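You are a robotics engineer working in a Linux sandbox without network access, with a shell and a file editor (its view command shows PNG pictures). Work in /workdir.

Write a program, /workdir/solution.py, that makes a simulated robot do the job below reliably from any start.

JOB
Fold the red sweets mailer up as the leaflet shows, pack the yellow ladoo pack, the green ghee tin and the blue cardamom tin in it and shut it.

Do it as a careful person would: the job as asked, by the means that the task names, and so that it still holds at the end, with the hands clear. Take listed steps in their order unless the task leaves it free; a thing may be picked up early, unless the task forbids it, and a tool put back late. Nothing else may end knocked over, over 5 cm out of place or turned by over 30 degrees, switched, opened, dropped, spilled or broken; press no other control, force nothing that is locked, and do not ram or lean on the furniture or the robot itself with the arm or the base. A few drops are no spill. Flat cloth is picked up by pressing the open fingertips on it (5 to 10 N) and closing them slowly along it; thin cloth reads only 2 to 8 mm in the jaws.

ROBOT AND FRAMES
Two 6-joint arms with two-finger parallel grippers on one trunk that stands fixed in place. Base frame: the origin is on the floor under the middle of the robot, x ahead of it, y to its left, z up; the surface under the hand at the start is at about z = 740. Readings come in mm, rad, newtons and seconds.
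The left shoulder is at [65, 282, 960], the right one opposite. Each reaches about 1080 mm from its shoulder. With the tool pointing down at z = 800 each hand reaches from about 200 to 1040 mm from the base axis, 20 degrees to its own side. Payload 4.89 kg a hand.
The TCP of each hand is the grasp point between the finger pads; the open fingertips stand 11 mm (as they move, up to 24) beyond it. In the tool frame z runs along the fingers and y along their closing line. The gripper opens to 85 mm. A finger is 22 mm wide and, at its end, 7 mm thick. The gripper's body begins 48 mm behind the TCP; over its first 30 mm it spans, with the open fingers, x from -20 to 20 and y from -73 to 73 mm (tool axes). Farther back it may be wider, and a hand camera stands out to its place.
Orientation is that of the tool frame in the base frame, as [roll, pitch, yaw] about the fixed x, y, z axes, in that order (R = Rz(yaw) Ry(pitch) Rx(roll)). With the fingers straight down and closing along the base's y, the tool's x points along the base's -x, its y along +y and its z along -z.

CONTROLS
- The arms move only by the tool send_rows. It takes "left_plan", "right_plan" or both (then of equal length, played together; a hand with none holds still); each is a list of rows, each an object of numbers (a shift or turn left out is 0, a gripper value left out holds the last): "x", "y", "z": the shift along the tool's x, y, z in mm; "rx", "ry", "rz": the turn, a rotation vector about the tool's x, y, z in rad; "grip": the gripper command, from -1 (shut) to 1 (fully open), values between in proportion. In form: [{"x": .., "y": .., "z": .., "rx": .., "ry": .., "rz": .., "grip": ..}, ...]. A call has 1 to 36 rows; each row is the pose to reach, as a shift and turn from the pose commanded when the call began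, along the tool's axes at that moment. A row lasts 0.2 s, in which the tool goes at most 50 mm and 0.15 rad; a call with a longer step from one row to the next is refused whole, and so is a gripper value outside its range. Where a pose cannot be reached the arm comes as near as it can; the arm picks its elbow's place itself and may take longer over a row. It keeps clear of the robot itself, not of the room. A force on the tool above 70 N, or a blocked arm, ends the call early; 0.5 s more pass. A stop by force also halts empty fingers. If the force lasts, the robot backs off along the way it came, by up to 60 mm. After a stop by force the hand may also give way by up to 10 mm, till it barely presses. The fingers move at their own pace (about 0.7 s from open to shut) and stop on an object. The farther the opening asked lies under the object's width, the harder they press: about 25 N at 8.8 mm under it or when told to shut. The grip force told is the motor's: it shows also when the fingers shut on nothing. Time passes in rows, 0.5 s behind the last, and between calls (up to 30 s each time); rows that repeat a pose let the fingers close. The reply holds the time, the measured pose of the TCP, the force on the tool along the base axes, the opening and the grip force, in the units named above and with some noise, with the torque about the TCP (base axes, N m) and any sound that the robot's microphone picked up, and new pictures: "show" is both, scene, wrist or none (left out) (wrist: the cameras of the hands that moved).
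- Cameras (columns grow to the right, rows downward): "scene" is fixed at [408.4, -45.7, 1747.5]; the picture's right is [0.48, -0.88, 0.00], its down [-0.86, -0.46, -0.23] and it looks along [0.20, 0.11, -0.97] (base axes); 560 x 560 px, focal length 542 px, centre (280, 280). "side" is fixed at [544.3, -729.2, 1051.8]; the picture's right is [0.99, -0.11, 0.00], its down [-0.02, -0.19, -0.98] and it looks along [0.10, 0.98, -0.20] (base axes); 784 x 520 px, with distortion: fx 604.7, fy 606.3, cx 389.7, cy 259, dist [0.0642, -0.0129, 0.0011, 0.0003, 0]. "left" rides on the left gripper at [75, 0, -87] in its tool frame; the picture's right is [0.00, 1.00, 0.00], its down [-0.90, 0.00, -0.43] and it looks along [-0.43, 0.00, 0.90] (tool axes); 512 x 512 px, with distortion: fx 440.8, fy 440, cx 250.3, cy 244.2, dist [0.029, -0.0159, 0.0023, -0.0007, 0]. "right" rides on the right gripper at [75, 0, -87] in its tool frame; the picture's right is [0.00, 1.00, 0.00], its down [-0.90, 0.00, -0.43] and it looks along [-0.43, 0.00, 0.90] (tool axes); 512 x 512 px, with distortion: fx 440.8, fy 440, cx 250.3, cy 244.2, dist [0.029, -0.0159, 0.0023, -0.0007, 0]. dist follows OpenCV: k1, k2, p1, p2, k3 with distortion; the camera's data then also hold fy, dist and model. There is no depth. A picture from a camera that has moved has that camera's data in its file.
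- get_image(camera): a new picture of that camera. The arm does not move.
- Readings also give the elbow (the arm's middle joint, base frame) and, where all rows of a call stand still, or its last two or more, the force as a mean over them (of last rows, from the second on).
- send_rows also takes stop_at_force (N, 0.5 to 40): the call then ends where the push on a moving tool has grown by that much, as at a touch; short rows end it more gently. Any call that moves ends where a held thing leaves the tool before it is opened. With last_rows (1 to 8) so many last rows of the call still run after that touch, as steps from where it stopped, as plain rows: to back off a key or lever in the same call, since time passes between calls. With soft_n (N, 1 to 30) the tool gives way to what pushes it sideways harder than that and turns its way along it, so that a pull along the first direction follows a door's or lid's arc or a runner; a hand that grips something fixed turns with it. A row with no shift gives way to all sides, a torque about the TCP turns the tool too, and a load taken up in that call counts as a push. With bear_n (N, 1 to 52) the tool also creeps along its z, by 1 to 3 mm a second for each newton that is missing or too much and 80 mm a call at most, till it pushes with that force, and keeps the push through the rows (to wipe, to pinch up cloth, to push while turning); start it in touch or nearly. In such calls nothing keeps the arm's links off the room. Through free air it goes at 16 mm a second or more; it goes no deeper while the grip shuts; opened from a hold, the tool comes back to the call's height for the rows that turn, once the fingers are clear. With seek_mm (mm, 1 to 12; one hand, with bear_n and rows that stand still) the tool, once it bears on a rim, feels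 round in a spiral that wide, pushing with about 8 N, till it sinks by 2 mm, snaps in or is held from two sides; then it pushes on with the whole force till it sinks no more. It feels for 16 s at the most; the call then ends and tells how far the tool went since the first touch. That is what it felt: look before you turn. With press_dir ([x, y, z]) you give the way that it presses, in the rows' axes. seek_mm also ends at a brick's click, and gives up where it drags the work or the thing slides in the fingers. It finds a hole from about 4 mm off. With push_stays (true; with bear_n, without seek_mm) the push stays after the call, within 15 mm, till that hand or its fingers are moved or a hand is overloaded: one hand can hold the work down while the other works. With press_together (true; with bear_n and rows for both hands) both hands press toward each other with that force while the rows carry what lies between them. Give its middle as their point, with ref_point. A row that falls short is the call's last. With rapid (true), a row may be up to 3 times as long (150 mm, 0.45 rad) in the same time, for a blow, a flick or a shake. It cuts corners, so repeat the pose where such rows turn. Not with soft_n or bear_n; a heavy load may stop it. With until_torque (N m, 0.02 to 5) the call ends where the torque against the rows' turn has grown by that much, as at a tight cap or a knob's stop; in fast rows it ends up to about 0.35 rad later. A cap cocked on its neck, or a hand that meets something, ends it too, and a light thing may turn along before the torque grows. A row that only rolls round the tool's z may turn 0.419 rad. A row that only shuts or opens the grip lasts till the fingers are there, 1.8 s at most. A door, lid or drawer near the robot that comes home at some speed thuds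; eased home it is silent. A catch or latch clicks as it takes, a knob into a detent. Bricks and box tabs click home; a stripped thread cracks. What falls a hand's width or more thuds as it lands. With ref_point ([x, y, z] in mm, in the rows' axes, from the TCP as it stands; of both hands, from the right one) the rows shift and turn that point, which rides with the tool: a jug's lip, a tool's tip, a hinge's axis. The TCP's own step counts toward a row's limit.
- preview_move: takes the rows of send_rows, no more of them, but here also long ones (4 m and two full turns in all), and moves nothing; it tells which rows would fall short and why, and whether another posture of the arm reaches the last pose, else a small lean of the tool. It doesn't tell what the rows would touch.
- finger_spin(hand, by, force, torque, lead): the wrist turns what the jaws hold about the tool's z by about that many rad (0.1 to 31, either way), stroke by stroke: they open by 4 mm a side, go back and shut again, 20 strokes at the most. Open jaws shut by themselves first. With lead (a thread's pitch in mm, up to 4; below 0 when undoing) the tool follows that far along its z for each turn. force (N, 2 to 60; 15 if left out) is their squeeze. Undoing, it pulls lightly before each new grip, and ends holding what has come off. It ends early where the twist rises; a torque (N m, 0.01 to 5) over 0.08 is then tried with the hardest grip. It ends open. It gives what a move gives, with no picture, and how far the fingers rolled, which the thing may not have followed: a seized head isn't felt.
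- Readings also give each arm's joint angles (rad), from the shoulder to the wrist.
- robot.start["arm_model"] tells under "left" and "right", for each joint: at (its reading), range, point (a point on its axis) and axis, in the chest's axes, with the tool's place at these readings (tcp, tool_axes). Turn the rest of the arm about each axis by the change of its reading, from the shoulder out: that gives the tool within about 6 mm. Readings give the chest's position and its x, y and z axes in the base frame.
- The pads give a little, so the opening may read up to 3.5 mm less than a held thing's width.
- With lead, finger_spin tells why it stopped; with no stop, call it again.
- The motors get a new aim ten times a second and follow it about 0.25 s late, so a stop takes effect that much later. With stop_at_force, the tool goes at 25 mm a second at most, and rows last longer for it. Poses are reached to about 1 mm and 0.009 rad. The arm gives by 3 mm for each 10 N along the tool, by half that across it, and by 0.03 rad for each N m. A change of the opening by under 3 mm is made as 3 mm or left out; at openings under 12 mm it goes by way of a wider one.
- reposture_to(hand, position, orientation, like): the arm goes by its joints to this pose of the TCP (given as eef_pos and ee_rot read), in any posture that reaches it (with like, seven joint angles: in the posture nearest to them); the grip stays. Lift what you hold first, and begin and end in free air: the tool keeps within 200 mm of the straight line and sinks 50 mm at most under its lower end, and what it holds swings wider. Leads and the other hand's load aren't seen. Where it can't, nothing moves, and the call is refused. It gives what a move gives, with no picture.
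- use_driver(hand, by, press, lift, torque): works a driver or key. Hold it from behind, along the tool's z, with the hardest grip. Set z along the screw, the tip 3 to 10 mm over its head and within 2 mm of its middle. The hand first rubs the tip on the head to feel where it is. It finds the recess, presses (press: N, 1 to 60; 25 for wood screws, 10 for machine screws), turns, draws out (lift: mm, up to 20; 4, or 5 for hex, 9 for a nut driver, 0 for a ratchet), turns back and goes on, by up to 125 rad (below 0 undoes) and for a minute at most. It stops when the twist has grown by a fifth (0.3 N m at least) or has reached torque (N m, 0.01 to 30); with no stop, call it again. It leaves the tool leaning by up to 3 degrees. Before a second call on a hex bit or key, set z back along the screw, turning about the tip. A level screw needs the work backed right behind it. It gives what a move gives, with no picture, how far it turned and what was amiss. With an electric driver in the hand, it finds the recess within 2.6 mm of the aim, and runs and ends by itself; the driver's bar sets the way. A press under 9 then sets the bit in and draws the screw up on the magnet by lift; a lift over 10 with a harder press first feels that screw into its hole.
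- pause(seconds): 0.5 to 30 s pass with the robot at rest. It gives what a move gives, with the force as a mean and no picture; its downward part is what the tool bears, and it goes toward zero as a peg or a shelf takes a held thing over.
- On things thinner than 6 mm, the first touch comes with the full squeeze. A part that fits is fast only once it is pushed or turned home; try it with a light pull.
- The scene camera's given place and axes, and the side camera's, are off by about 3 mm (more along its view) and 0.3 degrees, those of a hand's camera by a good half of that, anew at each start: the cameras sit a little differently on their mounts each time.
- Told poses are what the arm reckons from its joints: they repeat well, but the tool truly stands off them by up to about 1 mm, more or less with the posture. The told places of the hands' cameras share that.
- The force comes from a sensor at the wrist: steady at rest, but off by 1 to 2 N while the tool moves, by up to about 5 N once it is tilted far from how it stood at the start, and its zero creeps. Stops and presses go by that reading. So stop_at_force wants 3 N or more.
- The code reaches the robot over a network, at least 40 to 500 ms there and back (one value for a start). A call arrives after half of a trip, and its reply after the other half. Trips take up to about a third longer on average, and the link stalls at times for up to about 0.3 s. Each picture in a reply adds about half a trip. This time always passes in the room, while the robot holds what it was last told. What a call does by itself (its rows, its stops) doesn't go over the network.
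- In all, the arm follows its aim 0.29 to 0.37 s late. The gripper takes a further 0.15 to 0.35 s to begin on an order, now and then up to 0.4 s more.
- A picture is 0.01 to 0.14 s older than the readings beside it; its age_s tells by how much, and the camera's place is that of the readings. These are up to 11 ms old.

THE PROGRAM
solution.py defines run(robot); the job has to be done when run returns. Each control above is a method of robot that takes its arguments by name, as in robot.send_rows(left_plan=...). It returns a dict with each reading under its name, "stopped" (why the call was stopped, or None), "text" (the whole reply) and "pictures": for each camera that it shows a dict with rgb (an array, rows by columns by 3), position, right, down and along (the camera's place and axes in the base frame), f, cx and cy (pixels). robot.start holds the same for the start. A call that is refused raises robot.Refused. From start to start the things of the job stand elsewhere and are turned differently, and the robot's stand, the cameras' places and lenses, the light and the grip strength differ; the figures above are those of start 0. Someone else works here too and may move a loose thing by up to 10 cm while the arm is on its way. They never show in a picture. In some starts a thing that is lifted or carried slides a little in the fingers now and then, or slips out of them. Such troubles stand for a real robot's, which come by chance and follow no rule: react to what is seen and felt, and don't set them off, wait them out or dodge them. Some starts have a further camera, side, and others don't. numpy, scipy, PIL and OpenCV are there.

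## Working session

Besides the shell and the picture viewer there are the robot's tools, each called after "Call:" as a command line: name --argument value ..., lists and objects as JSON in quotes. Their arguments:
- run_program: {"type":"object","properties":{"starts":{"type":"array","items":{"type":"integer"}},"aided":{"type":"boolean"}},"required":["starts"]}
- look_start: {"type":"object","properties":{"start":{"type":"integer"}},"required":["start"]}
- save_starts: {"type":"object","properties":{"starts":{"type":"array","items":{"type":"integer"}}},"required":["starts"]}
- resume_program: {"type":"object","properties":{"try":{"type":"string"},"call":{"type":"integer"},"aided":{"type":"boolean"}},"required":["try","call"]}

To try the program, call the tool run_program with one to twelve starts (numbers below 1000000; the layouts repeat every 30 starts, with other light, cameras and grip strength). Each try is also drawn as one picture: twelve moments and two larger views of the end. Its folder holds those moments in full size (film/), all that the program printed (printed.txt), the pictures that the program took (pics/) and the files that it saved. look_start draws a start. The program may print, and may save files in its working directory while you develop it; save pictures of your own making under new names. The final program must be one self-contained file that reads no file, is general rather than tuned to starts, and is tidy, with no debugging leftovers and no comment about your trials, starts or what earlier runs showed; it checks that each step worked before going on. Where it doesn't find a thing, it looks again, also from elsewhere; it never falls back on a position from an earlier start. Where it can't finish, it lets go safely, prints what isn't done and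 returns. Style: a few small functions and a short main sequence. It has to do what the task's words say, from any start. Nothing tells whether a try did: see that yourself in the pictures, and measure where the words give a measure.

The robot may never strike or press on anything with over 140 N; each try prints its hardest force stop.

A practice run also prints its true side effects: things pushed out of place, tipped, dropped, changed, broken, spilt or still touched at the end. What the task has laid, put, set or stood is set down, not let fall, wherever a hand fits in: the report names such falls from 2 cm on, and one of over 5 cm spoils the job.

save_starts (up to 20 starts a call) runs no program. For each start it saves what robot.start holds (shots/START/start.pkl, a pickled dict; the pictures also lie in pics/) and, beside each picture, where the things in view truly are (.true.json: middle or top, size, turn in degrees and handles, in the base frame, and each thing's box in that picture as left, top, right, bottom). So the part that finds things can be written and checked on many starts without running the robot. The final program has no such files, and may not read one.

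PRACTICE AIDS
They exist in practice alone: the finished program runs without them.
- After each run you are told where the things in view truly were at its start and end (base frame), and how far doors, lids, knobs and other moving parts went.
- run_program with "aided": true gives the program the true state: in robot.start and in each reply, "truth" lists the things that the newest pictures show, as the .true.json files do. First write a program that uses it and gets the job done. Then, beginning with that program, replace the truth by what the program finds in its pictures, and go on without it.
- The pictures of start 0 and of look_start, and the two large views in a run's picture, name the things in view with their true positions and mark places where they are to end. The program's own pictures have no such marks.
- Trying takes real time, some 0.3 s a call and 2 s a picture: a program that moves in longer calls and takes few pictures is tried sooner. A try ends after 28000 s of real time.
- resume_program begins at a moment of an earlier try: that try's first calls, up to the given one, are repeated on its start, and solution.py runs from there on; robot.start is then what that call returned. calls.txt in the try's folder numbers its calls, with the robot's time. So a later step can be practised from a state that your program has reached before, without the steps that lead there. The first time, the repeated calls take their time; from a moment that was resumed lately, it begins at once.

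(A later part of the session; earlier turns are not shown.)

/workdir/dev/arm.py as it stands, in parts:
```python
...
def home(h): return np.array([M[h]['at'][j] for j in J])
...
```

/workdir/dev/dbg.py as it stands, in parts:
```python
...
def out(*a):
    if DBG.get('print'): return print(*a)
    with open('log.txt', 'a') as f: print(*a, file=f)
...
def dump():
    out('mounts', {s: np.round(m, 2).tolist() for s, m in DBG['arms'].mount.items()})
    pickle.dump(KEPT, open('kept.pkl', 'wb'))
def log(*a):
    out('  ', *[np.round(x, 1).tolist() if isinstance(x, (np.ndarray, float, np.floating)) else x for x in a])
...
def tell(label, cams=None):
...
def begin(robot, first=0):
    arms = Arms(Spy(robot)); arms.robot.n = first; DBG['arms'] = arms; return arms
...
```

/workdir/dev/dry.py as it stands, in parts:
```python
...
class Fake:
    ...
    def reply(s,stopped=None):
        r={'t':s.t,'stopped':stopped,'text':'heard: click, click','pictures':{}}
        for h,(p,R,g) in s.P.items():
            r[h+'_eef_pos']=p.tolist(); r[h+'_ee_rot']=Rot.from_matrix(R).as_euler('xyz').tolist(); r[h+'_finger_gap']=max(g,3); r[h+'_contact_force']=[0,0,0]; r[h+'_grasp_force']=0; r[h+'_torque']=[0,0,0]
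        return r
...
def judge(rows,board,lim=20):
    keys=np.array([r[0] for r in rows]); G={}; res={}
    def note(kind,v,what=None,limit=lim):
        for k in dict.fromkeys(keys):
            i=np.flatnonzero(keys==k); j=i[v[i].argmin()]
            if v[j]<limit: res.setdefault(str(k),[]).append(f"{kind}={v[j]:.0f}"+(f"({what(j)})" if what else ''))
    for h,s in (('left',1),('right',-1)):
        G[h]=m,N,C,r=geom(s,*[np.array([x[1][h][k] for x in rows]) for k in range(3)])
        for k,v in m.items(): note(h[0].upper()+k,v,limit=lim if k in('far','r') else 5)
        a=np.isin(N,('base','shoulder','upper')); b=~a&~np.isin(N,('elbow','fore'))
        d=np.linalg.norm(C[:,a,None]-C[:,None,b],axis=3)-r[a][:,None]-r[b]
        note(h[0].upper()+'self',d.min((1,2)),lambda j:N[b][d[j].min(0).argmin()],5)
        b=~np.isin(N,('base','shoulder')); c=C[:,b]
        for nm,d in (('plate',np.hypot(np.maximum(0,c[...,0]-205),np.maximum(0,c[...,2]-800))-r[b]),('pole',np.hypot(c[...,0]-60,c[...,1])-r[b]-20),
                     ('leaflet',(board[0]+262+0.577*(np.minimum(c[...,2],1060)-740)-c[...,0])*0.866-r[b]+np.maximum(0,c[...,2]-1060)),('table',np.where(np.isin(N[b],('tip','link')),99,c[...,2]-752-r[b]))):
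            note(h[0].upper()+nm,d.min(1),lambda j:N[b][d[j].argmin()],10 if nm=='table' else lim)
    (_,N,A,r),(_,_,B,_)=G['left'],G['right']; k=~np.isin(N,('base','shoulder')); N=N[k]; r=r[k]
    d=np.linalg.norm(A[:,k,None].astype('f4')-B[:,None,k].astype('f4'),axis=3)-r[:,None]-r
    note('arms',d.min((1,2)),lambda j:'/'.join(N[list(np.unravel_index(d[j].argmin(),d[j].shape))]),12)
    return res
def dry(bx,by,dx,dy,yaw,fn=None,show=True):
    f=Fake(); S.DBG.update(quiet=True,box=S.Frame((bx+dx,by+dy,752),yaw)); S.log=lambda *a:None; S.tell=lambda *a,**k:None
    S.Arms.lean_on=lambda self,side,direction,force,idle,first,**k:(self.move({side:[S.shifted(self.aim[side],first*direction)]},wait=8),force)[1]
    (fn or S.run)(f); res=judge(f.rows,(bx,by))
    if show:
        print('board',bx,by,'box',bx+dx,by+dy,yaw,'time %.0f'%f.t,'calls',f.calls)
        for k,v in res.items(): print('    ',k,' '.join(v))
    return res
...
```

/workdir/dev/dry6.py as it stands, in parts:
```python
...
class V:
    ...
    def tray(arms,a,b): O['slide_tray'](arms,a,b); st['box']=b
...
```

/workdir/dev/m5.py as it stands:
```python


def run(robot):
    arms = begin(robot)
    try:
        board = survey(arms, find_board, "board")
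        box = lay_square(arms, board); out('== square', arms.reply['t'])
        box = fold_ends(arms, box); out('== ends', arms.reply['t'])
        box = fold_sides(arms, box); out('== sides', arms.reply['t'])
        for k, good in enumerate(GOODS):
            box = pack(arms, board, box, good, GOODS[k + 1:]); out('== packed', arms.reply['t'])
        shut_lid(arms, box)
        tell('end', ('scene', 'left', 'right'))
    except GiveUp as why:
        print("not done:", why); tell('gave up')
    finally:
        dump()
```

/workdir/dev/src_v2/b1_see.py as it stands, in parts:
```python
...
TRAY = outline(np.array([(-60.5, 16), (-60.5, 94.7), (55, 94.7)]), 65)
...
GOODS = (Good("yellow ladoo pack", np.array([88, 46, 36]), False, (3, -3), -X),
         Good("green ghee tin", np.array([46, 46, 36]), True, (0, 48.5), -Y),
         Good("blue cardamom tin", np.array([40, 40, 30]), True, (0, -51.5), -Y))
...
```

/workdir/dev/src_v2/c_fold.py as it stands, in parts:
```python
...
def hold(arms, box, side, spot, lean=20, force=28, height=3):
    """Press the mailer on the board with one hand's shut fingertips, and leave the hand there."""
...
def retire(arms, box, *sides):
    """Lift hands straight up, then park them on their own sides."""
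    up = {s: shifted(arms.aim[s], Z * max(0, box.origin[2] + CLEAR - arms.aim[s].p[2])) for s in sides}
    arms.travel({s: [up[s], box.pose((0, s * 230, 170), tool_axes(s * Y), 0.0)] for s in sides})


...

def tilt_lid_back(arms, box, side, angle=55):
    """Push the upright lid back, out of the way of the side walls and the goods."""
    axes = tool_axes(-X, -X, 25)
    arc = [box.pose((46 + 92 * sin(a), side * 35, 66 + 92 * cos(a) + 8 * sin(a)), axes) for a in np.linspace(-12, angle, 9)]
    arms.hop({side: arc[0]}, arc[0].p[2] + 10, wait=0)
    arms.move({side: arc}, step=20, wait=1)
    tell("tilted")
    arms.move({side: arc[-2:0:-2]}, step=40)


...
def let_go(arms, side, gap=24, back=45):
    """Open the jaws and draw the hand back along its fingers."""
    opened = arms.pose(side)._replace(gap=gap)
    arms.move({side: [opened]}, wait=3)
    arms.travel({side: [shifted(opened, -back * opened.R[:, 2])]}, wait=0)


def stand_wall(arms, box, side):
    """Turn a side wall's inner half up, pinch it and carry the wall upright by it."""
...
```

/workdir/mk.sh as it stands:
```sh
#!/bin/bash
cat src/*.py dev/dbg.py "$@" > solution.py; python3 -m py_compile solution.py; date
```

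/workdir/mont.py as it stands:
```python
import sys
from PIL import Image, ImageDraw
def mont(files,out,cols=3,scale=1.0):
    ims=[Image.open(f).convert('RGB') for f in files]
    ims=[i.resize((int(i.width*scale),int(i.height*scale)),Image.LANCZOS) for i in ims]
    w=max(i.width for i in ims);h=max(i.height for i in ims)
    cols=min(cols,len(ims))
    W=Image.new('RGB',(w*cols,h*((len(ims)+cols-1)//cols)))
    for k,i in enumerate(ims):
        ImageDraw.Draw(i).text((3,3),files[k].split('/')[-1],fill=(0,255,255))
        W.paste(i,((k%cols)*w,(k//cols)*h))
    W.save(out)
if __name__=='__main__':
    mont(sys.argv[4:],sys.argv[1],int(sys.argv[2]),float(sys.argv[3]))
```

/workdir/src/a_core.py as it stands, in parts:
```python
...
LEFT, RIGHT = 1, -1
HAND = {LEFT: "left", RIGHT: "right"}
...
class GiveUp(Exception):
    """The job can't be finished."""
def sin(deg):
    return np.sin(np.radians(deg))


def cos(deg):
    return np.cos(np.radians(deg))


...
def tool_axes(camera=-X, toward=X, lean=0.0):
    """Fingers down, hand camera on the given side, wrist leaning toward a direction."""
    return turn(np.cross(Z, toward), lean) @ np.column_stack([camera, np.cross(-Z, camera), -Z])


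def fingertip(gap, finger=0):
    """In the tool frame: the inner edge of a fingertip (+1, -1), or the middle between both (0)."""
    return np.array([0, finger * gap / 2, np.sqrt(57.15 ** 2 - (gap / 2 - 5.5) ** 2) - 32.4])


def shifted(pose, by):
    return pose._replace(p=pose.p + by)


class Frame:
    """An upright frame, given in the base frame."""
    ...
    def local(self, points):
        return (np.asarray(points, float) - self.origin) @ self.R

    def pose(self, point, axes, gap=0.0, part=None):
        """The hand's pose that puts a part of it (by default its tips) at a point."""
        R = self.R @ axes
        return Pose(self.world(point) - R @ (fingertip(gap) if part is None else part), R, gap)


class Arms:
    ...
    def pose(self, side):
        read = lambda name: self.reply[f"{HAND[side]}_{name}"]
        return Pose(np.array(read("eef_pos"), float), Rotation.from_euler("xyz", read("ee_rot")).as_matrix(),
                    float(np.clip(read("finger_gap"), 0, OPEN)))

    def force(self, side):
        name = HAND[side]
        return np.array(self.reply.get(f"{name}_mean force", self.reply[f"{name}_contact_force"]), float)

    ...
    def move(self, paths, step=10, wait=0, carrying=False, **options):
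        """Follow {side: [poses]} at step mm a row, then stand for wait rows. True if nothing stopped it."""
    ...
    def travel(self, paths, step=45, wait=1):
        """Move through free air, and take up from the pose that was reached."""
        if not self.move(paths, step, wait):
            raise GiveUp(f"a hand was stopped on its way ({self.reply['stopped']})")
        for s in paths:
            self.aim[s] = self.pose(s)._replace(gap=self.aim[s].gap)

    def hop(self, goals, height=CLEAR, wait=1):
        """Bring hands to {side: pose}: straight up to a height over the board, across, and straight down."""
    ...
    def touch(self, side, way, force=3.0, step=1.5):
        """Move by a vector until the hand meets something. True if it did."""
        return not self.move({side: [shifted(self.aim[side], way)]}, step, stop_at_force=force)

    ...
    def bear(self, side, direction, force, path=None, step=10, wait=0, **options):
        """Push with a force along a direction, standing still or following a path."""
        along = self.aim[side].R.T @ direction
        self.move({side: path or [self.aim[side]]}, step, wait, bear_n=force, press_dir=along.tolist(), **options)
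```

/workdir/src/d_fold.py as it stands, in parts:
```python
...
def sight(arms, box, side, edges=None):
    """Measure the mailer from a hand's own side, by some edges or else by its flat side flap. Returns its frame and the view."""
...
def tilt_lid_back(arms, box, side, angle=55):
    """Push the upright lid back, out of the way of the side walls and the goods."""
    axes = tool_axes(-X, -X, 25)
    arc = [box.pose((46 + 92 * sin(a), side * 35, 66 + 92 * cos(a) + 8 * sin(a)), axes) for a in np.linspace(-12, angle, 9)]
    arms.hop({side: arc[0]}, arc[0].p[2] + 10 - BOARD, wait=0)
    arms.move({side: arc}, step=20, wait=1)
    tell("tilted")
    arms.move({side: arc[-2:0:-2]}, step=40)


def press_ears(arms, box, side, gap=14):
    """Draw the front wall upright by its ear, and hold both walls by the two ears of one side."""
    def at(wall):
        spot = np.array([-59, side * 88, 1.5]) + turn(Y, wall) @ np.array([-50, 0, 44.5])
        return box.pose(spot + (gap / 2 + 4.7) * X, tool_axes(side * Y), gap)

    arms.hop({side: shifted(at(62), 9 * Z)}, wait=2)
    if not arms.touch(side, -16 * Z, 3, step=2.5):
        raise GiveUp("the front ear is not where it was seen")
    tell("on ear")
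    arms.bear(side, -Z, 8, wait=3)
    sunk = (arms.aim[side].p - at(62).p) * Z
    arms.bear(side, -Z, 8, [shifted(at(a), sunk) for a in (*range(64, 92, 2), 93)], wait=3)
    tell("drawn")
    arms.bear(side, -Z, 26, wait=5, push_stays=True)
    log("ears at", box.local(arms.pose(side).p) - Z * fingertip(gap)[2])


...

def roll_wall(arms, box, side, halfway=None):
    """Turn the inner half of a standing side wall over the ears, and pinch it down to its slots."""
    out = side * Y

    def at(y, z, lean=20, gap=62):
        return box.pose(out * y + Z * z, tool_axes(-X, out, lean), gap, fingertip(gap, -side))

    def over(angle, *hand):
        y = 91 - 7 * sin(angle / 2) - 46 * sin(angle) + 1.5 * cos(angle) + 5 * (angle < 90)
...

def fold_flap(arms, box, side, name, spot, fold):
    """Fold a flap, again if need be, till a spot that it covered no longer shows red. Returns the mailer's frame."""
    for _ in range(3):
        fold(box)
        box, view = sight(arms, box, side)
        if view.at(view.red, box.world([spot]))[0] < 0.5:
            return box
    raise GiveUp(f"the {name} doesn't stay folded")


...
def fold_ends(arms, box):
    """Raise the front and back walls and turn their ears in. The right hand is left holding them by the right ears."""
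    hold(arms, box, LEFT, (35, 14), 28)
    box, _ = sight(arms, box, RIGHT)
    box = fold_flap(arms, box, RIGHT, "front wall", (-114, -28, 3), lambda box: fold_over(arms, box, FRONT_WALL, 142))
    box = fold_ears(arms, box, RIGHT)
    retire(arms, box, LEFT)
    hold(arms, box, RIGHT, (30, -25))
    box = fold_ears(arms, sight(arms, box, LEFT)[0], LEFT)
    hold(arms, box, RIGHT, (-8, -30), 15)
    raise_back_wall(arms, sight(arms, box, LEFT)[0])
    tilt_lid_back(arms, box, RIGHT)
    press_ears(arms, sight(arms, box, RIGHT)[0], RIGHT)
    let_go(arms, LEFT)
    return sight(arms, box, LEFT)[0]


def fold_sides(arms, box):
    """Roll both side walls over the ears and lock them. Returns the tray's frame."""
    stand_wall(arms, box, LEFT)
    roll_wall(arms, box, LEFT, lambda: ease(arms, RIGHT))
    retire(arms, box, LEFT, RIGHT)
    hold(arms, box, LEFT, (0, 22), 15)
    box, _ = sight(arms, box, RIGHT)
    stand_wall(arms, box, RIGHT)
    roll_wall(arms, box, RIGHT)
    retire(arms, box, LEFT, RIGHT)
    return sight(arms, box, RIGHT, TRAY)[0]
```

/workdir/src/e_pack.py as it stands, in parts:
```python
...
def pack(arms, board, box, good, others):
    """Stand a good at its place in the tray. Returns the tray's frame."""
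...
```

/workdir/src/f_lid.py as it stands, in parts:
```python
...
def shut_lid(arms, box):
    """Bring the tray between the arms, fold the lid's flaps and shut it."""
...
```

```bash
cd /workdir && cut -c1-190 runs/047_start5/log.txt; python3 mont.py v/a.png 4 0.6 $(ls runs/047_start5/pics/*_left.png | tail -8)
```

```text
   ease 5.0 [0.4, 0.9, 3.8]
   ease -4.9 [0.5, 1.2, 6.6]
   ease -0.8 [0.8, 0.8, 6.1]
[219] eased: M[472,133,753] y-79.0 t0 lfe=99 liw=63 low=90 lwt=16 rbe=93 rfe=98 | L[2,0,2] R[1,1,6]
   62.0
[222] 90: M[472,133,753] y-79.0 t0 lfe=99 liw=74 low=90 lwt=16 rbe=93 rfe=98 | L[2,0,1] R[1,1,6]
   62.0
[225] 100: M[472,133,753] y-79.0 t0 lfe=99 liw=84 low=90 lwt=16 rbe=93 rfe=98 | L[2,0,1] R[1,1,6]
   58.4
[228] 110: M[472,133,753] y-79.0 t0 bw=87 lfe=99 liw=93 low=90 lwt=16 rbe=93 rfe=98 | L[2,0,2] R[1,1,6]
   53.6
[231] 120: M[472,133,753] y-79.0 t0 bw=87 lfe=99 liw=102 low=90 lwt=16 rbe=93 rfe=98 | L[2,0,1] R[0,1,5]
   46.8
[234] 130: M[472,133,753] y-79.0 t0 bw=87 lfe=99 liw=112 low=89 lwt=15 rbe=93 rfe=98 | L[1,-1,1] R[1,1,5]
   42.0
[237] 140: M[472,133,753] y-79.0 t0 bw=87 lfe=92 liw=122 low=87 lwt=15 rbe=93 rfe=98 | L[1,0,2] R[1,1,6]
   39.6
[240] 150: M[472,133,753] y-79.0 t0 bw=87 fw=88 lfe=90 liw=131 low=89 lwt=14 rbe=93 rfe=98 | L[0,-1,0] R[1,2,5]
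```

View /workdir/v/a.png

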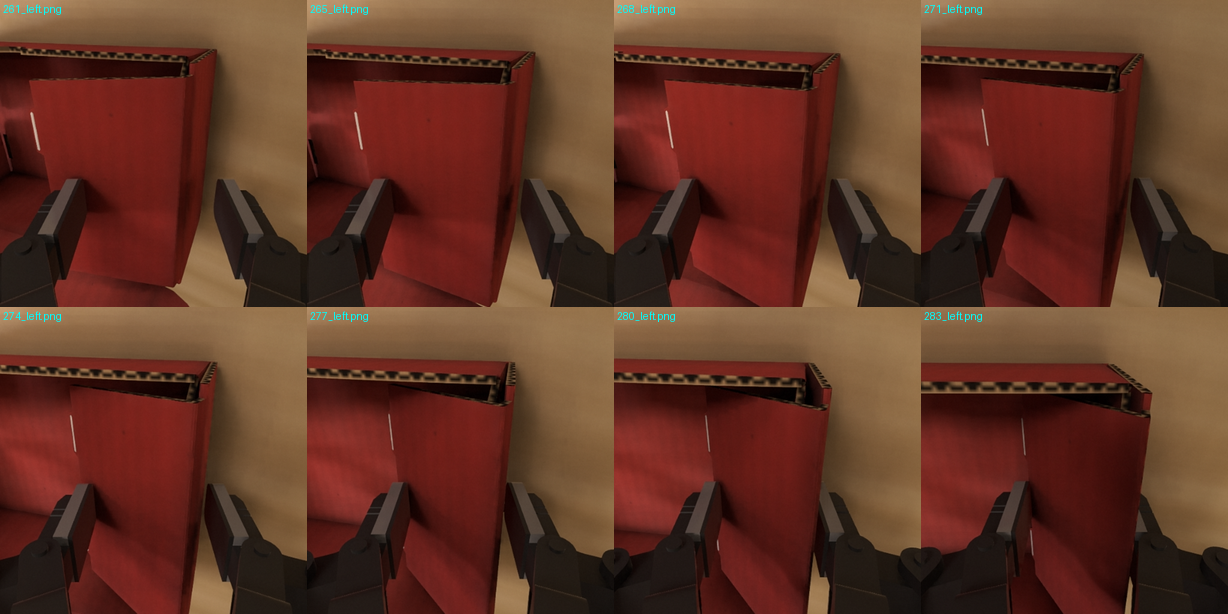

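```bash
cd /workdir && cat > sub.py <<'E'
def sub(fn, old, new, n=1):
    s=open(fn).read(); assert s.count(old)==n,(fn,old,s.count(old)); open(fn,'w').write(s.replace(old,new))
def between(fn, start, end, new):
    s=open(fn).read(); i=s.index(start); j=s.index(end,i) if end else len(s); open(fn,'w').write(s[:i]+new+s[j:])
A,B,C,D,E,F=['src/'+n+'.py' for n in 'a_core b_see c_place d_fold e_pack f_lid'.split()]
E
python3 - <<'E'
from sub import *
between(D,'def roll_wall(','def fold_flap(','''def astride_wall(box, side, y, z, lean=0, gap=62):
    """The hand across a side wall, with its inner fingertip at a distance from the middle and at a height."""
    return box.pose(side * y * Y + z * Z, tool_axes(-X, side * Y, lean), gap, fingertip(gap, -side))


def roll_wall(arms, box, side, halfway=None):
    """Turn the inner half of a standing side wall over the ears and down into the tray."""
    def at(y, z, lean=20, gap=62):
        return astride_wall(box, side, y, z, lean, gap)

    def over(angle, *hand):
        y = 92 - 7 * sin(angle / 3) - 44 * sin(angle) + 1.5 * cos(angle) + 5 * (angle < 90)
        return at(y, 64.5 + 7 * cos(angle / 3) + 44 * cos(angle) + 1.5 * sin(angle), *hand)

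    arms.hop({side: at(185, 92)}, 165, wait=0)
    arms.move({side: [at(140, 98), at(115, 108)] + [over(a) for a in range(0, 71, 10)]}, step=15, wait=1)
    tell("70")
    if halfway:
        halfway()
    down = [over(*hand) for hand in ((80,), (90, 20, 56), (100, 20, 54), (110, 18, 52), (120, 15, 48), (130, 12, 43), (140, 8, 38))]
    arms.move({side: down + [at(56, 22, 0, 39.5), at(51, 6.5, 0, 44)]}, step=8, wait=1)
    tell("low")


def lock_wall(arms, box, side):
    """Pinch the foot of a rolled side wall over its slots, and press on its ridge till its tabs click home."""
    pinch = lambda gap: astride_wall(box, side, 95.2 - gap, 6.5, 0, gap)
    clicks = arms.clicks
    arms.move({side: [pinch(gap) for gap in (37, 30, 23, 16, 10) for _ in range(3)] + [pinch(10)._replace(gap=0)]}, wait=3)
    log("pinch", arms.pose(side).gap)
    tell("pinched")
    arms.move({side: [pinch(10)._replace(gap=26)]}, wait=3)
    tell("let go")
    ridge = box.pose((0, side * 86, 78), tool_axes())
    arms.travel({side: [shifted(arms.aim[side], 74 * Z)] + [ridge] * 4})
    arms.touch(side, -16 * Z, 3, step=2.5)
    arms.bear(side, -Z, 22, wait=8)
    log("ridge", box.local(arms.pose(side).p) - Z * fingertip(0)[2], arms.clicks - clicks)
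    tell("pressed")
    if arms.clicks < clicks + 2:
        raise GiveUp(f"the {HAND[side]} wall is not locked")


def ease(arms, side, by=4.5):
    """Lift a pressing hand a little, by its measured place."""
    goal, slack = arms.pose(side).p[2] + by, arms.force(side)[2] / 4
    while (miss := goal - arms.pose(side).p[2]) > 0.5:
        arms.move({side: [shifted(arms.aim[side], (min(miss, 2) + slack) * Z)]}, step=3, wait=2)
        slack = 0
        log("ease", miss, arms.force(side))


''')
sub(D,'def press_ears(arms, box, side, gap=14)','def press_ears(arms, box, side, gap=22)')
sub(D,'''    roll_wall(arms, box, LEFT, lambda: ease(arms, RIGHT))
''','''    roll_wall(arms, box, LEFT, lambda: ease(arms, RIGHT))
    lock_wall(arms, box, LEFT)
''')
sub(D,'''    roll_wall(arms, box, RIGHT)
''','''    roll_wall(arms, box, RIGHT)
    lock_wall(arms, box, RIGHT)
''')
E
for y in 35 10 -15; do sed -i "s/box.pose((46 + 92 \* sin(a), side \* -\?[0-9]*,/box.pose((46 + 92 * sin(a), side * $y,/" src/d_fold.py; ./mk.sh dev/m5.py >/dev/null; echo y $y; sed -i 's/^LIM=.*/LIM=12/' dev/dry6.py; python3 -m dev.dry6 0 5 7 8 23 | grep -i "tilt\|wall\|press"; done
```

```text
y 35
       fold_sides>roll_wall arms=1(box/link)
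       fold_sides>roll_wall arms=1(box/link)
       fold_sides>roll_wall arms=1(box/link)
       fold_sides>roll_wall arms=1(box/link)
       fold_sides>roll_wall arms=1(box/link)
y 10
       fold_sides>roll_wall arms=1(box/link)
       fold_sides>roll_wall arms=1(box/link)
       fold_sides>roll_wall arms=1(box/link)
       fold_sides>roll_wall arms=1(box/link)
       fold_sides>roll_wall arms=1(box/link)
y -15
       fold_sides>roll_wall arms=1(box/link)
       fold_sides>roll_wall arms=1(box/link)
       fold_sides>roll_wall arms=1(box/link)
       fold_sides>roll_wall arms=1(box/link)
       fold_sides>roll_wall arms=1(box/link)
```

```bash
cd /workdir && sed -i 's/hold(arms, box, LEFT, (0, 22), 15)/hold(arms, box, LEFT, (0, 26), 19)/' src/d_fold.py; sed -i "s/list(np.unravel_index(d\[j\].argmin(),d\[j\].shape))\]),12)/list(np.unravel_index(d[j].argmin(),d[j].shape))]),30)/" dev/dry.py; sed -i 's/^LIM=.*/LIM=30/' dev/dry6.py; for y in -15 -35 -50; do sed -i "s/box.pose((46 + 92 \* sin(a), side \* -\?[0-9]*,/box.pose((46 + 92 * sin(a), side * $y,/" src/d_fold.py; ./mk.sh dev/m5.py >/dev/null; echo y $y;  python3 -m dev.dry6 0 5 7 8 23 | grep "tilt"; done; python3 -m dev.dry6 5 23
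```

```text
y -15
       fold_ends>tilt_lid_back arms=13(w3/cam)
       fold_ends>tilt_lid_back arms=13(w3/cam)
       fold_ends>tilt_lid_back arms=13(w3/cam)
       fold_ends>tilt_lid_back arms=13(w3/cam)
       fold_ends>tilt_lid_back arms=13(w3/cam)
y -35
       fold_ends>tilt_lid_back arms=-6(w3/cam)
       fold_ends>tilt_lid_back arms=-6(w3/cam)
       fold_ends>tilt_lid_back arms=-6(w3/cam)
       fold_ends>tilt_lid_back arms=-6(w3/cam)
       fold_ends>tilt_lid_back arms=-6(w3/cam)
y -50
       fold_ends>tilt_lid_back arms=-21(w3/cam)
       fold_ends>tilt_lid_back arms=-21(w3/cam)
       fold_ends>tilt_lid_back arms=-21(w3/cam)
       fold_ends>tilt_lid_back arms=-21(w3/cam)
       fold_ends>tilt_lid_back arms=-21(w3/cam)
5 [522.  64.] strokes 1 ghee[-26, -212]>[-10, -274] cardamom[-90, -366]>[-94, -308]
       pack>park>take Rtable=7(box)
       fold_ends>sight>retire arms=-19(w3/cam)
       fold_ends>fold_flap><lambda>>fold_over arms=23(box/link)
       fold_ends>fold_ears>fold_flap><lambda>>fold_over arms=12(link/link)
       fold_ends>tilt_lid_back arms=-21(w3/cam)
       fold_sides>stand_wall arms=28(box/link)
       fold_sides>roll_wall arms=12(box/link)
       fold_sides>lock_wall arms=27(box/link)
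       fold_sides>retire arms=27(box/link)
       shut_lid>sink_wings arms=18(link/link)
       shut_lid>tuck_in>leave_wing arms=18(link/link)
23 [684.  77.] strokes 1
       fold_ends>raise_back_wall Lfar=20
       fold_ends>sight>retire arms=-19(w3/cam)
       fold_ends>fold_flap><lambda>>fold_over arms=23(box/link)
       fold_ends>fold_ears>fold_flap><lambda>>fold_over arms=12(link/link)
       fold_ends>tilt_lid_back arms=-21(w3/cam)
       fold_sides>stand_wall arms=28(box/link)
       fold_sides>roll_wall arms=12(box/link)
       fold_sides>lock_wall arms=27(box/link)
       fold_sides>retire arms=27(box/link)
       shut_lid>sink_wings arms=18(link/link)
       shut_lid>tuck_in>leave_wing arms=18(link/link)
```

```bash
cd /workdir && python3 - <<'E'
from sub import *
sub(D,'axes = tool_axes(-X, -X, 25)','axes = tool_axes(-Y, -X, 28)')
E
for y in -15 -30 -45; do sed -i "s/box.pose((46 + 92 \* sin(a), side \* -\?[0-9]*,/box.pose((46 + 92 * sin(a), side * $y,/" src/d_fold.py; ./mk.sh dev/m5.py >/dev/null; echo y $y;  python3 -m dev.dry6 0 5 7 8 23 | grep "tilt\|ends>sight"|sort -u; done
```

```text
y -15
       fold_ends>sight>retire arms=25(w3/link)
       fold_ends>tilt_lid_back arms=20(w3/link)
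y -30
       fold_ends>sight>retire arms=12(w3/link)
       fold_ends>tilt_lid_back arms=6(w3/link)
y -45
       fold_ends>sight>retire arms=1(w3/link)
       fold_ends>tilt_lid_back arms=-7(w3/link)
```

```bash
cd /workdir && python3 - <<'E'
from sub import *
import re
s=open(D).read()
s=s.replace('def tilt_lid_back(arms, box, side, angle=55)','def tilt_lid_back(arms, box, angle=55)').replace('tilt_lid_back(arms, box, RIGHT)','tilt_lid_back(arms, box)')
i=s.index('def tilt_lid_back'); j=s.index('def press_ears')
s=s[:i]+re.sub(r'side \* -45','15',s[i:j]).replace('{side:','{RIGHT:')+s[j:]
open(D,'w').write(s)
E
cat > dev/m6.py <<'E'


def run(robot):
    arms = begin(robot, 212); box = Frame((471.3, 133.8, 752), 10.7); side = LEFT; board = Frame((523, 63, 752), 0)
    import pickle
    arms.mount = MOUNTS
    arms.aim[LEFT] = arms.aim[LEFT]._replace(gap=62); arms.aim[RIGHT] = arms.aim[RIGHT]._replace(gap=14)
    def at(y, z, lean=20, gap=62):
        return astride_wall(box, side, y, z, lean, gap)
    def over(angle, *hand):
        y = 92 - 7 * sin(angle / 3) - 44 * sin(angle) + 1.5 * cos(angle) + 5 * (angle < 90)
        return at(y, 64.5 + 7 * cos(angle / 3) + 44 * cos(angle) + 1.5 * sin(angle), *hand)
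    try:
        ease(arms, RIGHT)
        down = [over(*hand) for hand in ((80,), (90, 20, 56), (100, 20, 54), (110, 18, 52), (120, 15, 48), (130, 12, 43), (140, 8, 38))]
        arms.move({side: down + [at(56, 22, 0, 39.5), at(51, 6.5, 0, 44)]}, step=8, wait=1)
        tell("low")
        lock_wall(arms, box, LEFT)
        retire(arms, box, LEFT, RIGHT)
        hold(arms, box, LEFT, (0, 26), 19)
        box, _ = sight(arms, box, RIGHT)
        stand_wall(arms, box, RIGHT)
        roll_wall(arms, box, RIGHT)
        lock_wall(arms, box, RIGHT)
        retire(arms, box, LEFT, RIGHT)
        box = sight(arms, box, RIGHT, TRAY)[0]
        for k, good in enumerate(GOODS):
            box = pack(arms, board, box, good, GOODS[k + 1:]); out('== packed', arms.reply['t'])
        shut_lid(arms, box)
        tell('end', ('scene', 'left', 'right'))
    except GiveUp as why:
        print("not done:", why); tell('gave up', ('scene', 'left', 'right'))
    finally:
        dump()
E
python3 - <<'E' >> dev/m6.py
import pickle,numpy as np
K=pickle.load(open('/workdir/runs/045_start5/kept.pkl','rb'))
M={}
for k in K: M[1 if k['pics'][0]['position'][1]>140 else -1]=k['mount']
print('MOUNTS = {'+', '.join(f'{s}: np.array({np.round(m,2).tolist()})' for s,m in M.items())+'}')
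E
tail -1 dev/m6.py; ./mk.sh dev/m6.py
```

```text
MOUNTS = {-1: np.array([0.26, 1.4, -6.92, 0.57, -0.53, 0.58]), 1: np.array([-0.52, 0.93, -2.72, -1.37, -0.37, -0.14])}
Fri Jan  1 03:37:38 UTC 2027
```

Call:
resume_program --try "045_start5" --call 212 --aided true

```text
start 5: the program ran to its end; ended at 457 s after 17 calls; force stops 0; side effects: mailer right front ear is still touched; mailer right back ear is still touched; mailer left inner is still touched; picture: runs/048_start5/film.png
truly, at the start (base frame, mm): red sweets mailer middle [439.0, 138.0, 753.0], turned -90.0 degrees; yellow ladoo pack middle [607.0, -160.0, 770.0], turned 36.0 degrees; red sweets mailer inside top [443.0, 138.0, 755.0], turned -90.0 degrees; green ghee tin middle [496.0, -148.0, 770.0], turned 122.0 degrees; blue cardamom tin middle [432.0, -302.0, 759.0], turned 179.0 degrees; red sweets mailer back wall middle [529.0, 139.0, 753.0], turned to -0.0 degrees (shut 90.0, open 0.0); red sweets mailer lid middle [618.0, 139.0, 753.0], turned to 0.0 degrees (shut 90.0, open 0.0); red sweets mailer left back ear middle [527.0, 255.0, 753.0], turned to 0.0 degrees (shut 90.0, open 0.0); red sweets mailer left lid wing middle [618.0, 245.0, 753.0], turned to 0.0 degrees (shut 90.0, open 0.0); pale packing board middle [522.0, 64.0, 746.0], turned -90.0 degrees; red sweets mailer right inner wall middle [440.0, -56.0, 753.0], turned to -0.0 degrees (shut 90.0, open 0.0); red sweets mailer right back ear middle [529.0, 22.0, 753.0], turned to 0.0 degrees (shut 90.0, open 0.0); red sweets mailer left outer wall middle [438.0, 263.0, 753.0], turned to 0.0 degrees (shut 90.0, open 0.0); red sweets mailer right lid wing middle [620.0, 34.0, 753.0], turned to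 0.0 degrees (shut 90.0, open 0.0); red sweets mailer tuck flap middle [703.0, 140.0, 753.0], turned to 0.0 degrees (shut 90.0, open 0.0); red sweets mailer right wall top middle [440.0, -22.0, 753.0], turned to -0.0 degrees (shut 90.0, open 0.0)
truly, at the end (base frame, mm): red sweets mailer middle [471.0, 137.0, 753.0], turned -79.0 degrees; yellow ladoo pack middle [607.0, -160.0, 770.0], turned 36.0 degrees; red sweets mailer inside top [474.0, 138.0, 755.0], turned -79.0 degrees; green ghee tin middle [513.0, -212.0, 770.0], turned 122.0 degrees; blue cardamom tin middle [432.0, -302.0, 759.0], turned 179.0 degrees; red sweets mailer left inner wall middle [452.0, 235.0, 815.0], turned to 90.2 degrees (shut 90.0, open 0.0); red sweets mailer right front ear middle [453.0, 44.0, 785.0], turned to 93.5 degrees (shut 90.0, open 0.0); red sweets mailer right back ear middle [522.0, 54.0, 785.0], turned to 88.3 degrees (shut 90.0, open 0.0); red sweets mailer left wall top middle [446.0, 265.0, 808.0], turned to 29.2 degrees (shut 90.0, open 0.0); red sweets mailer left front ear middle [420.0, 219.0, 785.0], turned to 90.2 degrees (shut 90.0, open 0.0); red sweets mailer left outer wall middle [450.0, 247.0, 779.0], turned to 54.4 degrees (shut 90.0, open 0.0); red sweets mailer right outer wall middle [494.0, 14.0, 754.0], turned to 0.7 degrees (shut 90.0, open 0.0); pale packing board middle [523.0, 63.0, 746.0], turned -90.0 degrees; red sweets mailer left lid wing middle [534.0, 256.0, 871.0], turned to 0.0 degrees (shut 90.0, open 0.0); red sweets mailer right lid wing middle [573.0, 49.0, 871.0], turned to 0.0 degrees (shut 90.0, open 0.0); red sweets mailer right wall top middle [500.0, -20.0, 754.0], turned to 0.0 degrees (shut 90.0, open 0.0)
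truly, parts that move: red sweets mailer back wall turns from 90 (shut) to 0 (open) degrees: -0 at the start, -0 to 86.8 on the way, 86.8 at the end; red sweets mailer lid turns from 90 (shut) to 0 (open) degrees: 0 at the start, 0 to 0 on the way, 0 at the end; red sweets mailer left back ear turns from 90 (shut) to 0 (open) degrees: 0 at the start, 0 to 0 on the way, 0 at the end; red sweets mailer left lid wing turns from 90 (shut) to 0 (open) degrees: 0 at the start, 0 to 0 on the way, 0 at the end; red sweets mailer right inner wall turns from 90 (shut) to 0 (open) degrees: -0 at the start, -0 to -0 on the way, -0 at the end; red sweets mailer right back ear turns from 90 (shut) to 0 (open) degrees: 0 at the start, 0 to 94.2 on the way, 88.3 at the end; red sweets mailer left outer wall turns from 90 (shut) to 0 (open) degrees: 0 at the start, 0 to 90.5 on the way, 54.4 at the end; red sweets mailer right lid wing turns from 90 (shut) to 0 (open) degrees: 0 at the start, 0 to 0 on the way, 0 at the end
not done: the left wall is not locked
```

```bash
cd /workdir && cut -c1-170 runs/048_start5/log.txt
```

```text
   ease 4.5 [1.9, 2.2, 8.7]
   ease 4.0 [0.6, 1.0, 6.3]
   ease 3.3 [0.3, 0.8, 4.4]
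   ease 2.1 [0.2, 0.6, 4.3]
[218] low: M[472,131,753] y-79.0 t0 bw=87 fw=88 lfe=90 liw=129 low=90 lwt=13 rbe=94 rfe=100 | L[0,0,1] R[0,1,5]
   pinch 9.2
[220] pinched: M[471,135,755] y-79.0 t1 bw=87 lfe=90 liw=121 low=90 lwt=58 rbe=92 rfe=97 | L[0,2,0] R[0,0,6]
[222] let go: M[471,134,754] y-79.0 t0 bw=87 lfe=90 liw=122 low=90 lwt=48 rbe=92 rfe=97 | L[0,0,-1] R[0,1,5]
   ridge [0.5, 84.4, 65.4] 0
[226] pressed: M[471,137,753] y-79.0 t0 lfe=90 liw=90 low=54 lwt=29 rbe=88 rfe=94 | L[-4,-2,19] R[0,1,2]
[229] gave up: M[471,137,753] y-79.0 t0 lfe=90 liw=90 low=54 lwt=29 rbe=88 rfe=94 | L[-4,-2,19] R[0,1,2]
mounts {-1: [0.26, 1.4, -6.92, 0.57, -0.53, 0.58], 1: [-0.52, 0.93, -2.72, -1.37, -0.37, -0.14]}
```

```bash
cd /workdir && python3 - <<'E'
from sub import *
between(D,'def roll_wall(','def lock_wall(','''def roll_wall(arms, box, side):
    """Push a standing side wall against the ears, and turn its inner half over them."""
    over = [astride_wall(box, side, 96 - 46 * sin(a), 71 + 44 * cos(a), 20) for a in range(0, 71, 10)]
    arms.hop({side: astride_wall(box, side, 185, 92, 20)}, 165, wait=0)
    arms.move({side: [astride_wall(box, side, 140, 98, 20), astride_wall(box, side, 115, 108, 20)] + over}, step=15, wait=1)
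    tell("70")


def crease_ridge(arms, box, side):
    """Hold the inner half of a side wall level with one finger, and press the narrow top of the wall flat with the other."""
    at = lambda y, z, lean=0, gap=38: astride_wall(box, side, y, z, lean, gap)
    arms.move({side: [at(50, 80, 0, 50)] + [at(49, 78)] * 3}, step=8, wait=1)
    tell("level")
    arms.touch(side, -12 * Z, 5, step=2.5)
    log("touch", box.local(arms.pose(side).p) - Z * fingertip(38)[2], arms.pose(side).gap)
    tell("touch")
    start = arms.aim[side]
    arms.bear(side, -Z, 34, [shifted(start, -box.R @ Y * side * k) for k in (0, 0, 0, 0, 1, 1, 2, 2, 3, 3, 4)], wait=4)
    log("flat", box.local(arms.pose(side).p) - Z * fingertip(38)[2], arms.pose(side).gap)
    tell("flat")
    unload(arms, side)
    arms.move({side: [at(45, 69)] + [at(45, 69, 0, 47), at(45, 69, 0, 58), at(45, 69, 0, 58)]}, step=8, wait=1)
    tell("off")
    down = [(42, 59, 15, 60), (43, 51, 15, 57), (45, 43, 15, 53), (48, 36, 12, 48), (53, 30, 8, 43), (56, 22, 0, 39.5), (51, 6.5, 0, 44)]
    arms.move({side: [at(*hand) for hand in down]}, step=8, wait=1)
    tell("low")


def unload(arms, side):
    """Take back the push of a hand, so that it is commanded to where it stands."""
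    here = arms.pose(side)._replace(gap=arms.aim[side].gap)
    arms.move({side: [shifted(arms.aim[side], arms.force(side)[2] / 2.2 * Z)]}, wait=2)
    arms.aim[side] = arms.pose(side)._replace(gap=here.gap)
    log("unloaded", arms.aim[side].p - here.p, arms.force(side))


''')
sub(D,'''    roll_wall(arms, box, LEFT, lambda: ease(arms, RIGHT))
''','''    roll_wall(arms, box, LEFT)
    ease(arms, RIGHT)
    crease_ridge(arms, box, LEFT)
''')
sub(D,'''    roll_wall(arms, box, RIGHT)
''','''    roll_wall(arms, box, RIGHT)
    crease_ridge(arms, box, RIGHT)
''')
sub(D,'arms.bear(side, -Z, 22, wait=8)','arms.bear(side, -Z, 32, wait=8)')
between('dev/m6.py','        down = [over','        lock_wall(arms, box, LEFT)','        crease_ridge(arms, box, LEFT)\n')
sub('dev/m6.py','''        roll_wall(arms, box, RIGHT)
''','''        roll_wall(arms, box, RIGHT)
        crease_ridge(arms, box, RIGHT)
''')
E
./mk.sh dev/m6.py
```

```text
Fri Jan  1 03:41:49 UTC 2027
```

Call:
resume_program --try "045_start5" --call 212 --aided true

```text
start 5: the program ran to its end; ended at 454 s after 17 calls; force stops 1, the hardest at 85 N; side effects: mailer right front ear is still touched; mailer right back ear is still touched; mailer left inner is still touched; mailer left roll is still touched; picture: runs/049_start5/film.png
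truly, at the start (base frame, mm): red sweets mailer middle [439.0, 138.0, 753.0], turned -90.0 degrees; yellow ladoo pack middle [607.0, -160.0, 770.0], turned 36.0 degrees; red sweets mailer inside top [443.0, 138.0, 755.0], turned -90.0 degrees; green ghee tin middle [496.0, -148.0, 770.0], turned 122.0 degrees; blue cardamom tin middle [432.0, -302.0, 759.0], turned 179.0 degrees; red sweets mailer back wall middle [529.0, 139.0, 753.0], turned to -0.0 degrees (shut 90.0, open 0.0); red sweets mailer lid middle [618.0, 139.0, 753.0], turned to 0.0 degrees (shut 90.0, open 0.0); red sweets mailer left back ear middle [527.0, 255.0, 753.0], turned to 0.0 degrees (shut 90.0, open 0.0); red sweets mailer left lid wing middle [618.0, 245.0, 753.0], turned to 0.0 degrees (shut 90.0, open 0.0); pale packing board middle [522.0, 64.0, 746.0], turned -90.0 degrees; red sweets mailer right inner wall middle [440.0, -56.0, 753.0], turned to -0.0 degrees (shut 90.0, open 0.0); red sweets mailer right back ear middle [529.0, 22.0, 753.0], turned to 0.0 degrees (shut 90.0, open 0.0); red sweets mailer left outer wall middle [438.0, 263.0, 753.0], turned to 0.0 degrees (shut 90.0, open 0.0); red sweets mailer right lid wing middle [620.0, 34.0, 753.0], turned to 0.0 degrees (shut 90.0, open 0.0); red sweets mailer tuck flap middle [703.0, 140.0, 753.0], turned to 0.0 degrees (shut 90.0, open 0.0); red sweets mailer right wall top middle [440.0, -22.0, 753.0], turned to -0.0 degrees (shut 90.0, open 0.0)
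truly, at the end (base frame, mm): red sweets mailer middle [472.0, 129.0, 753.0], turned -79.0 degrees; yellow ladoo pack middle [607.0, -160.0, 770.0], turned 36.0 degrees; red sweets mailer inside top [476.0, 130.0, 755.0], turned -79.0 degrees; green ghee tin middle [513.0, -212.0, 770.0], turned 122.0 degrees; blue cardamom tin middle [432.0, -302.0, 759.0], turned 179.0 degrees; red sweets mailer left inner wall middle [460.0, 194.0, 813.0], turned to 28.3 degrees (shut 90.0, open 0.0); red sweets mailer left wall top middle [454.0, 227.0, 817.0], turned to 80.1 degrees (shut 90.0, open 0.0); red sweets mailer left outer wall middle [454.0, 226.0, 785.0], turned to 81.0 degrees (shut 90.0, open 0.0); red sweets mailer left front ear middle [422.0, 207.0, 785.0], turned to 98.7 degrees (shut 90.0, open 0.0); red sweets mailer right back ear middle [522.0, 49.0, 784.0], turned to 92.9 degrees (shut 90.0, open 0.0); red sweets mailer right front ear middle [454.0, 39.0, 785.0], turned to 101.3 degrees (shut 90.0, open 0.0); red sweets mailer right outer wall middle [496.0, 7.0, 754.0], turned to 0.5 degrees (shut 90.0, open 0.0); pale packing board middle [523.0, 63.0, 746.0], turned -90.0 degrees; red sweets mailer right lid wing middle [569.0, 40.0, 872.0], turned to 0.0 degrees (shut 90.0, open 0.0); red sweets mailer back wall middle [531.0, 141.0, 785.0], turned to 89.1 degrees (shut 90.0, open 0.0); red sweets mailer front wall middle [412.0, 118.0, 785.0], turned to 85.9 degrees (shut 90.0, open 0.0)
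truly, parts that move: red sweets mailer back wall turns from 90 (shut) to 0 (open) degrees: -0 at the start, -0 to 89.8 on the way, 89.1 at the end; red sweets mailer lid turns from 90 (shut) to 0 (open) degrees: 0 at the start, 0 to 0 on the way, 0 at the end; red sweets mailer left back ear turns from 90 (shut) to 0 (open) degrees: 0 at the start, 0 to 0 on the way, 0 at the end; red sweets mailer left lid wing turns from 90 (shut) to 0 (open) degrees: 0 at the start, 0 to 0 on the way, 0 at the end; red sweets mailer right inner wall turns from 90 (shut) to 0 (open) degrees: -0 at the start, -0 to -0 on the way, -0 at the end; red sweets mailer right back ear turns from 90 (shut) to 0 (open) degrees: 0 at the start, 0 to 96.1 on the way, 92.9 at the end; red sweets mailer left outer wall turns from 90 (shut) to 0 (open) degrees: 0 at the start, 0 to 92.4 on the way, 81 at the end; red sweets mailer right lid wing turns from 90 (shut) to 0 (open) degrees: 0 at the start, 0 to 0 on the way, 0 at the end
not done: force stop
```

```bash
cd /workdir && cut -c1-170 runs/049_start5/log.txt
```

```text
   ease 4.5 [1.9, 2.2, 8.7]
   ease 4.0 [0.6, 1.0, 6.3]
   ease 3.3 [0.3, 0.8, 4.4]
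   ease 2.1 [0.2, 0.6, 4.3]
[218] level: M[472,133,753] y-79.0 t0 lfe=99 liw=70 low=89 lwt=14 rbe=93 rfe=99 | L[0,0,1] R[0,1,5]
   touch [0.4, 67.3, 72.3] 38.4
[220] touch: M[472,133,753] y-79.0 t0 lfe=99 liw=76 low=89 lwt=14 rbe=93 rfe=99 | L[0,0,2] R[0,1,4]
   flat [0.6, 64.5, 38.5] 85.0
[222] flat: M[472,131,753] y-79.0 t0 bw=84 fw=85 lfe=125 liw=46 low=92 lwt=59 rbe=95 rfe=100 | L[-2,7,14] R[0,1,6]
   unloaded [-0.4, 0.7, 7.2] [-1.4, 5.6, 8.2]
[225] off: M[472,129,753] y-79.0 t0 lfe=99 liw=48 low=71 lwt=52 rbe=96 rfe=102 | L[0,1,4] R[0,1,6]
   msg[226]: stopped in row 11 (left hand): the force on the tool passed its limit at 85 N (the readings are from after the stop); the commanded pose is now the measured 
[229] gave up: M[472,129,753] y-79.0 t0 bw=89 fw=86 lfe=99 liw=28 low=81 lwt=80 rbe=93 rfe=101 | L[0,1,4] R[0,1,6]
mounts {-1: [0.26, 1.4, -6.92, 0.57, -0.53, 0.58], 1: [-0.52, 0.93, -2.72, -1.37, -0.37, -0.14]}
```

```bash
cd /workdir
python3 - <<'E'
from sub import *
between(D,'def astride_wall(','def ease(','''def roll_wall(arms, box, side, halfway=None):
    """Turn the inner half of a standing side wall over the ears and down into the tray."""
    def at(y, z, lean=20, gap=62):
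        return box.pose((8, side * y, z), tool_axes(-X, side * Y, lean), gap, fingertip(gap, -side))

    def over(angle, *hand):
        y = 92 - 7 * sin(angle / 3) - 44 * sin(angle) + 1.5 * cos(angle) + 5 * (angle < 90)
        return at(y, 64.5 + 7 * cos(angle / 3) + 44 * cos(angle) + 1.5 * sin(angle), *hand)

    arms.hop({side: at(185, 92)}, 165, wait=0)
    arms.move({side: [at(140, 98), at(115, 108)] + [over(a) for a in range(0, 71, 10)]}, step=15, wait=1)
    tell("70")
    if halfway:
        halfway()
    down = [over(*hand) for hand in ((80,), (90, 20, 56), (100, 20, 54), (110, 18, 52), (120, 15, 48), (130, 12, 43), (140, 8, 38))]
    arms.move({side: down + [at(56, 22, 0, 39.5), at(51, 6.5, 0, 44)]}, step=8, wait=1)
    tell("low")


def lock_wall(arms, box, side):
    """Pinch the foot of a rolled side wall over its slots, and press on its ridge with the palm till its tabs click home."""
    def at(gap, lean=0, z=6.5):
        return box.pose((8 + lean / 3, side * (95 - gap), z + 11 * sin(lean)), tool_axes(-X, -X, lean), gap, fingertip(gap, -side))

    clicks = arms.clicks
    arms.move({side: [at(gap) for gap in (37, 30, 23, 16) for _ in range(3)]}, wait=1)
    tell("16")
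    arms.move({side: [at(16, 30, 14), at(16, 30, 14), at(9.5, 30, 14)]}, wait=4)
    log("pinch", arms.pose(side).gap, arms.reply[HAND[side] + "_grasp_force"])
    tell("pinched")
    for force in (20, 35, 50):
        arms.bear(side, -Z, force, wait=6)
        log("ridge", box.local(arms.pose(side).p) - box.local(at(9.5, 30, 0).p), arms.pose(side).gap, arms.clicks - clicks)
        tell("pressed")
        if arms.clicks >= clicks + 2:
            break
    else:
        raise GiveUp(f"the {HAND[side]} wall is not locked")
    let_go(arms, side, 22, 70)
    tell("let go")


''')
sub(D,'''    roll_wall(arms, box, LEFT)
    ease(arms, RIGHT)
    crease_ridge(arms, box, LEFT)
''','''    roll_wall(arms, box, LEFT, lambda: ease(arms, RIGHT))
''')
sub(D,'''    crease_ridge(arms, box, RIGHT)
''','')
sub('dev/m6.py','''        crease_ridge(arms, box, RIGHT)
''','')
sub('dev/m6.py','''        crease_ridge(arms, box, LEFT)
''','''        down = [over(*hand) for hand in ((80,), (90, 20, 56), (100, 20, 54), (110, 18, 52), (120, 15, 48), (130, 12, 43), (140, 8, 38))]
        arms.move({side: down + [at(56, 22, 0, 39.5), at(51, 6.5, 0, 44)]}, step=8, wait=1)
''')
sub('dev/m6.py','return astride_wall(box, side, y, z, lean, gap)','return box.pose((0, side * y, z), tool_axes(-X, side * Y, lean), gap, fingertip(gap, -side))')
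sub('dev/dry.py',"'text':'heard: click, click'","'text':'heard: click, click'")
E
./mk.sh dev/m5.py; python3 -m dev.dry6 | grep "lock" | sort | uniq -c; ./mk.sh dev/m6.py
```

```text
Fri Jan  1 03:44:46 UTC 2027
     21        fold_sides>lock_wall arms=27(box/link)
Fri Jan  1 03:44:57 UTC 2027
```

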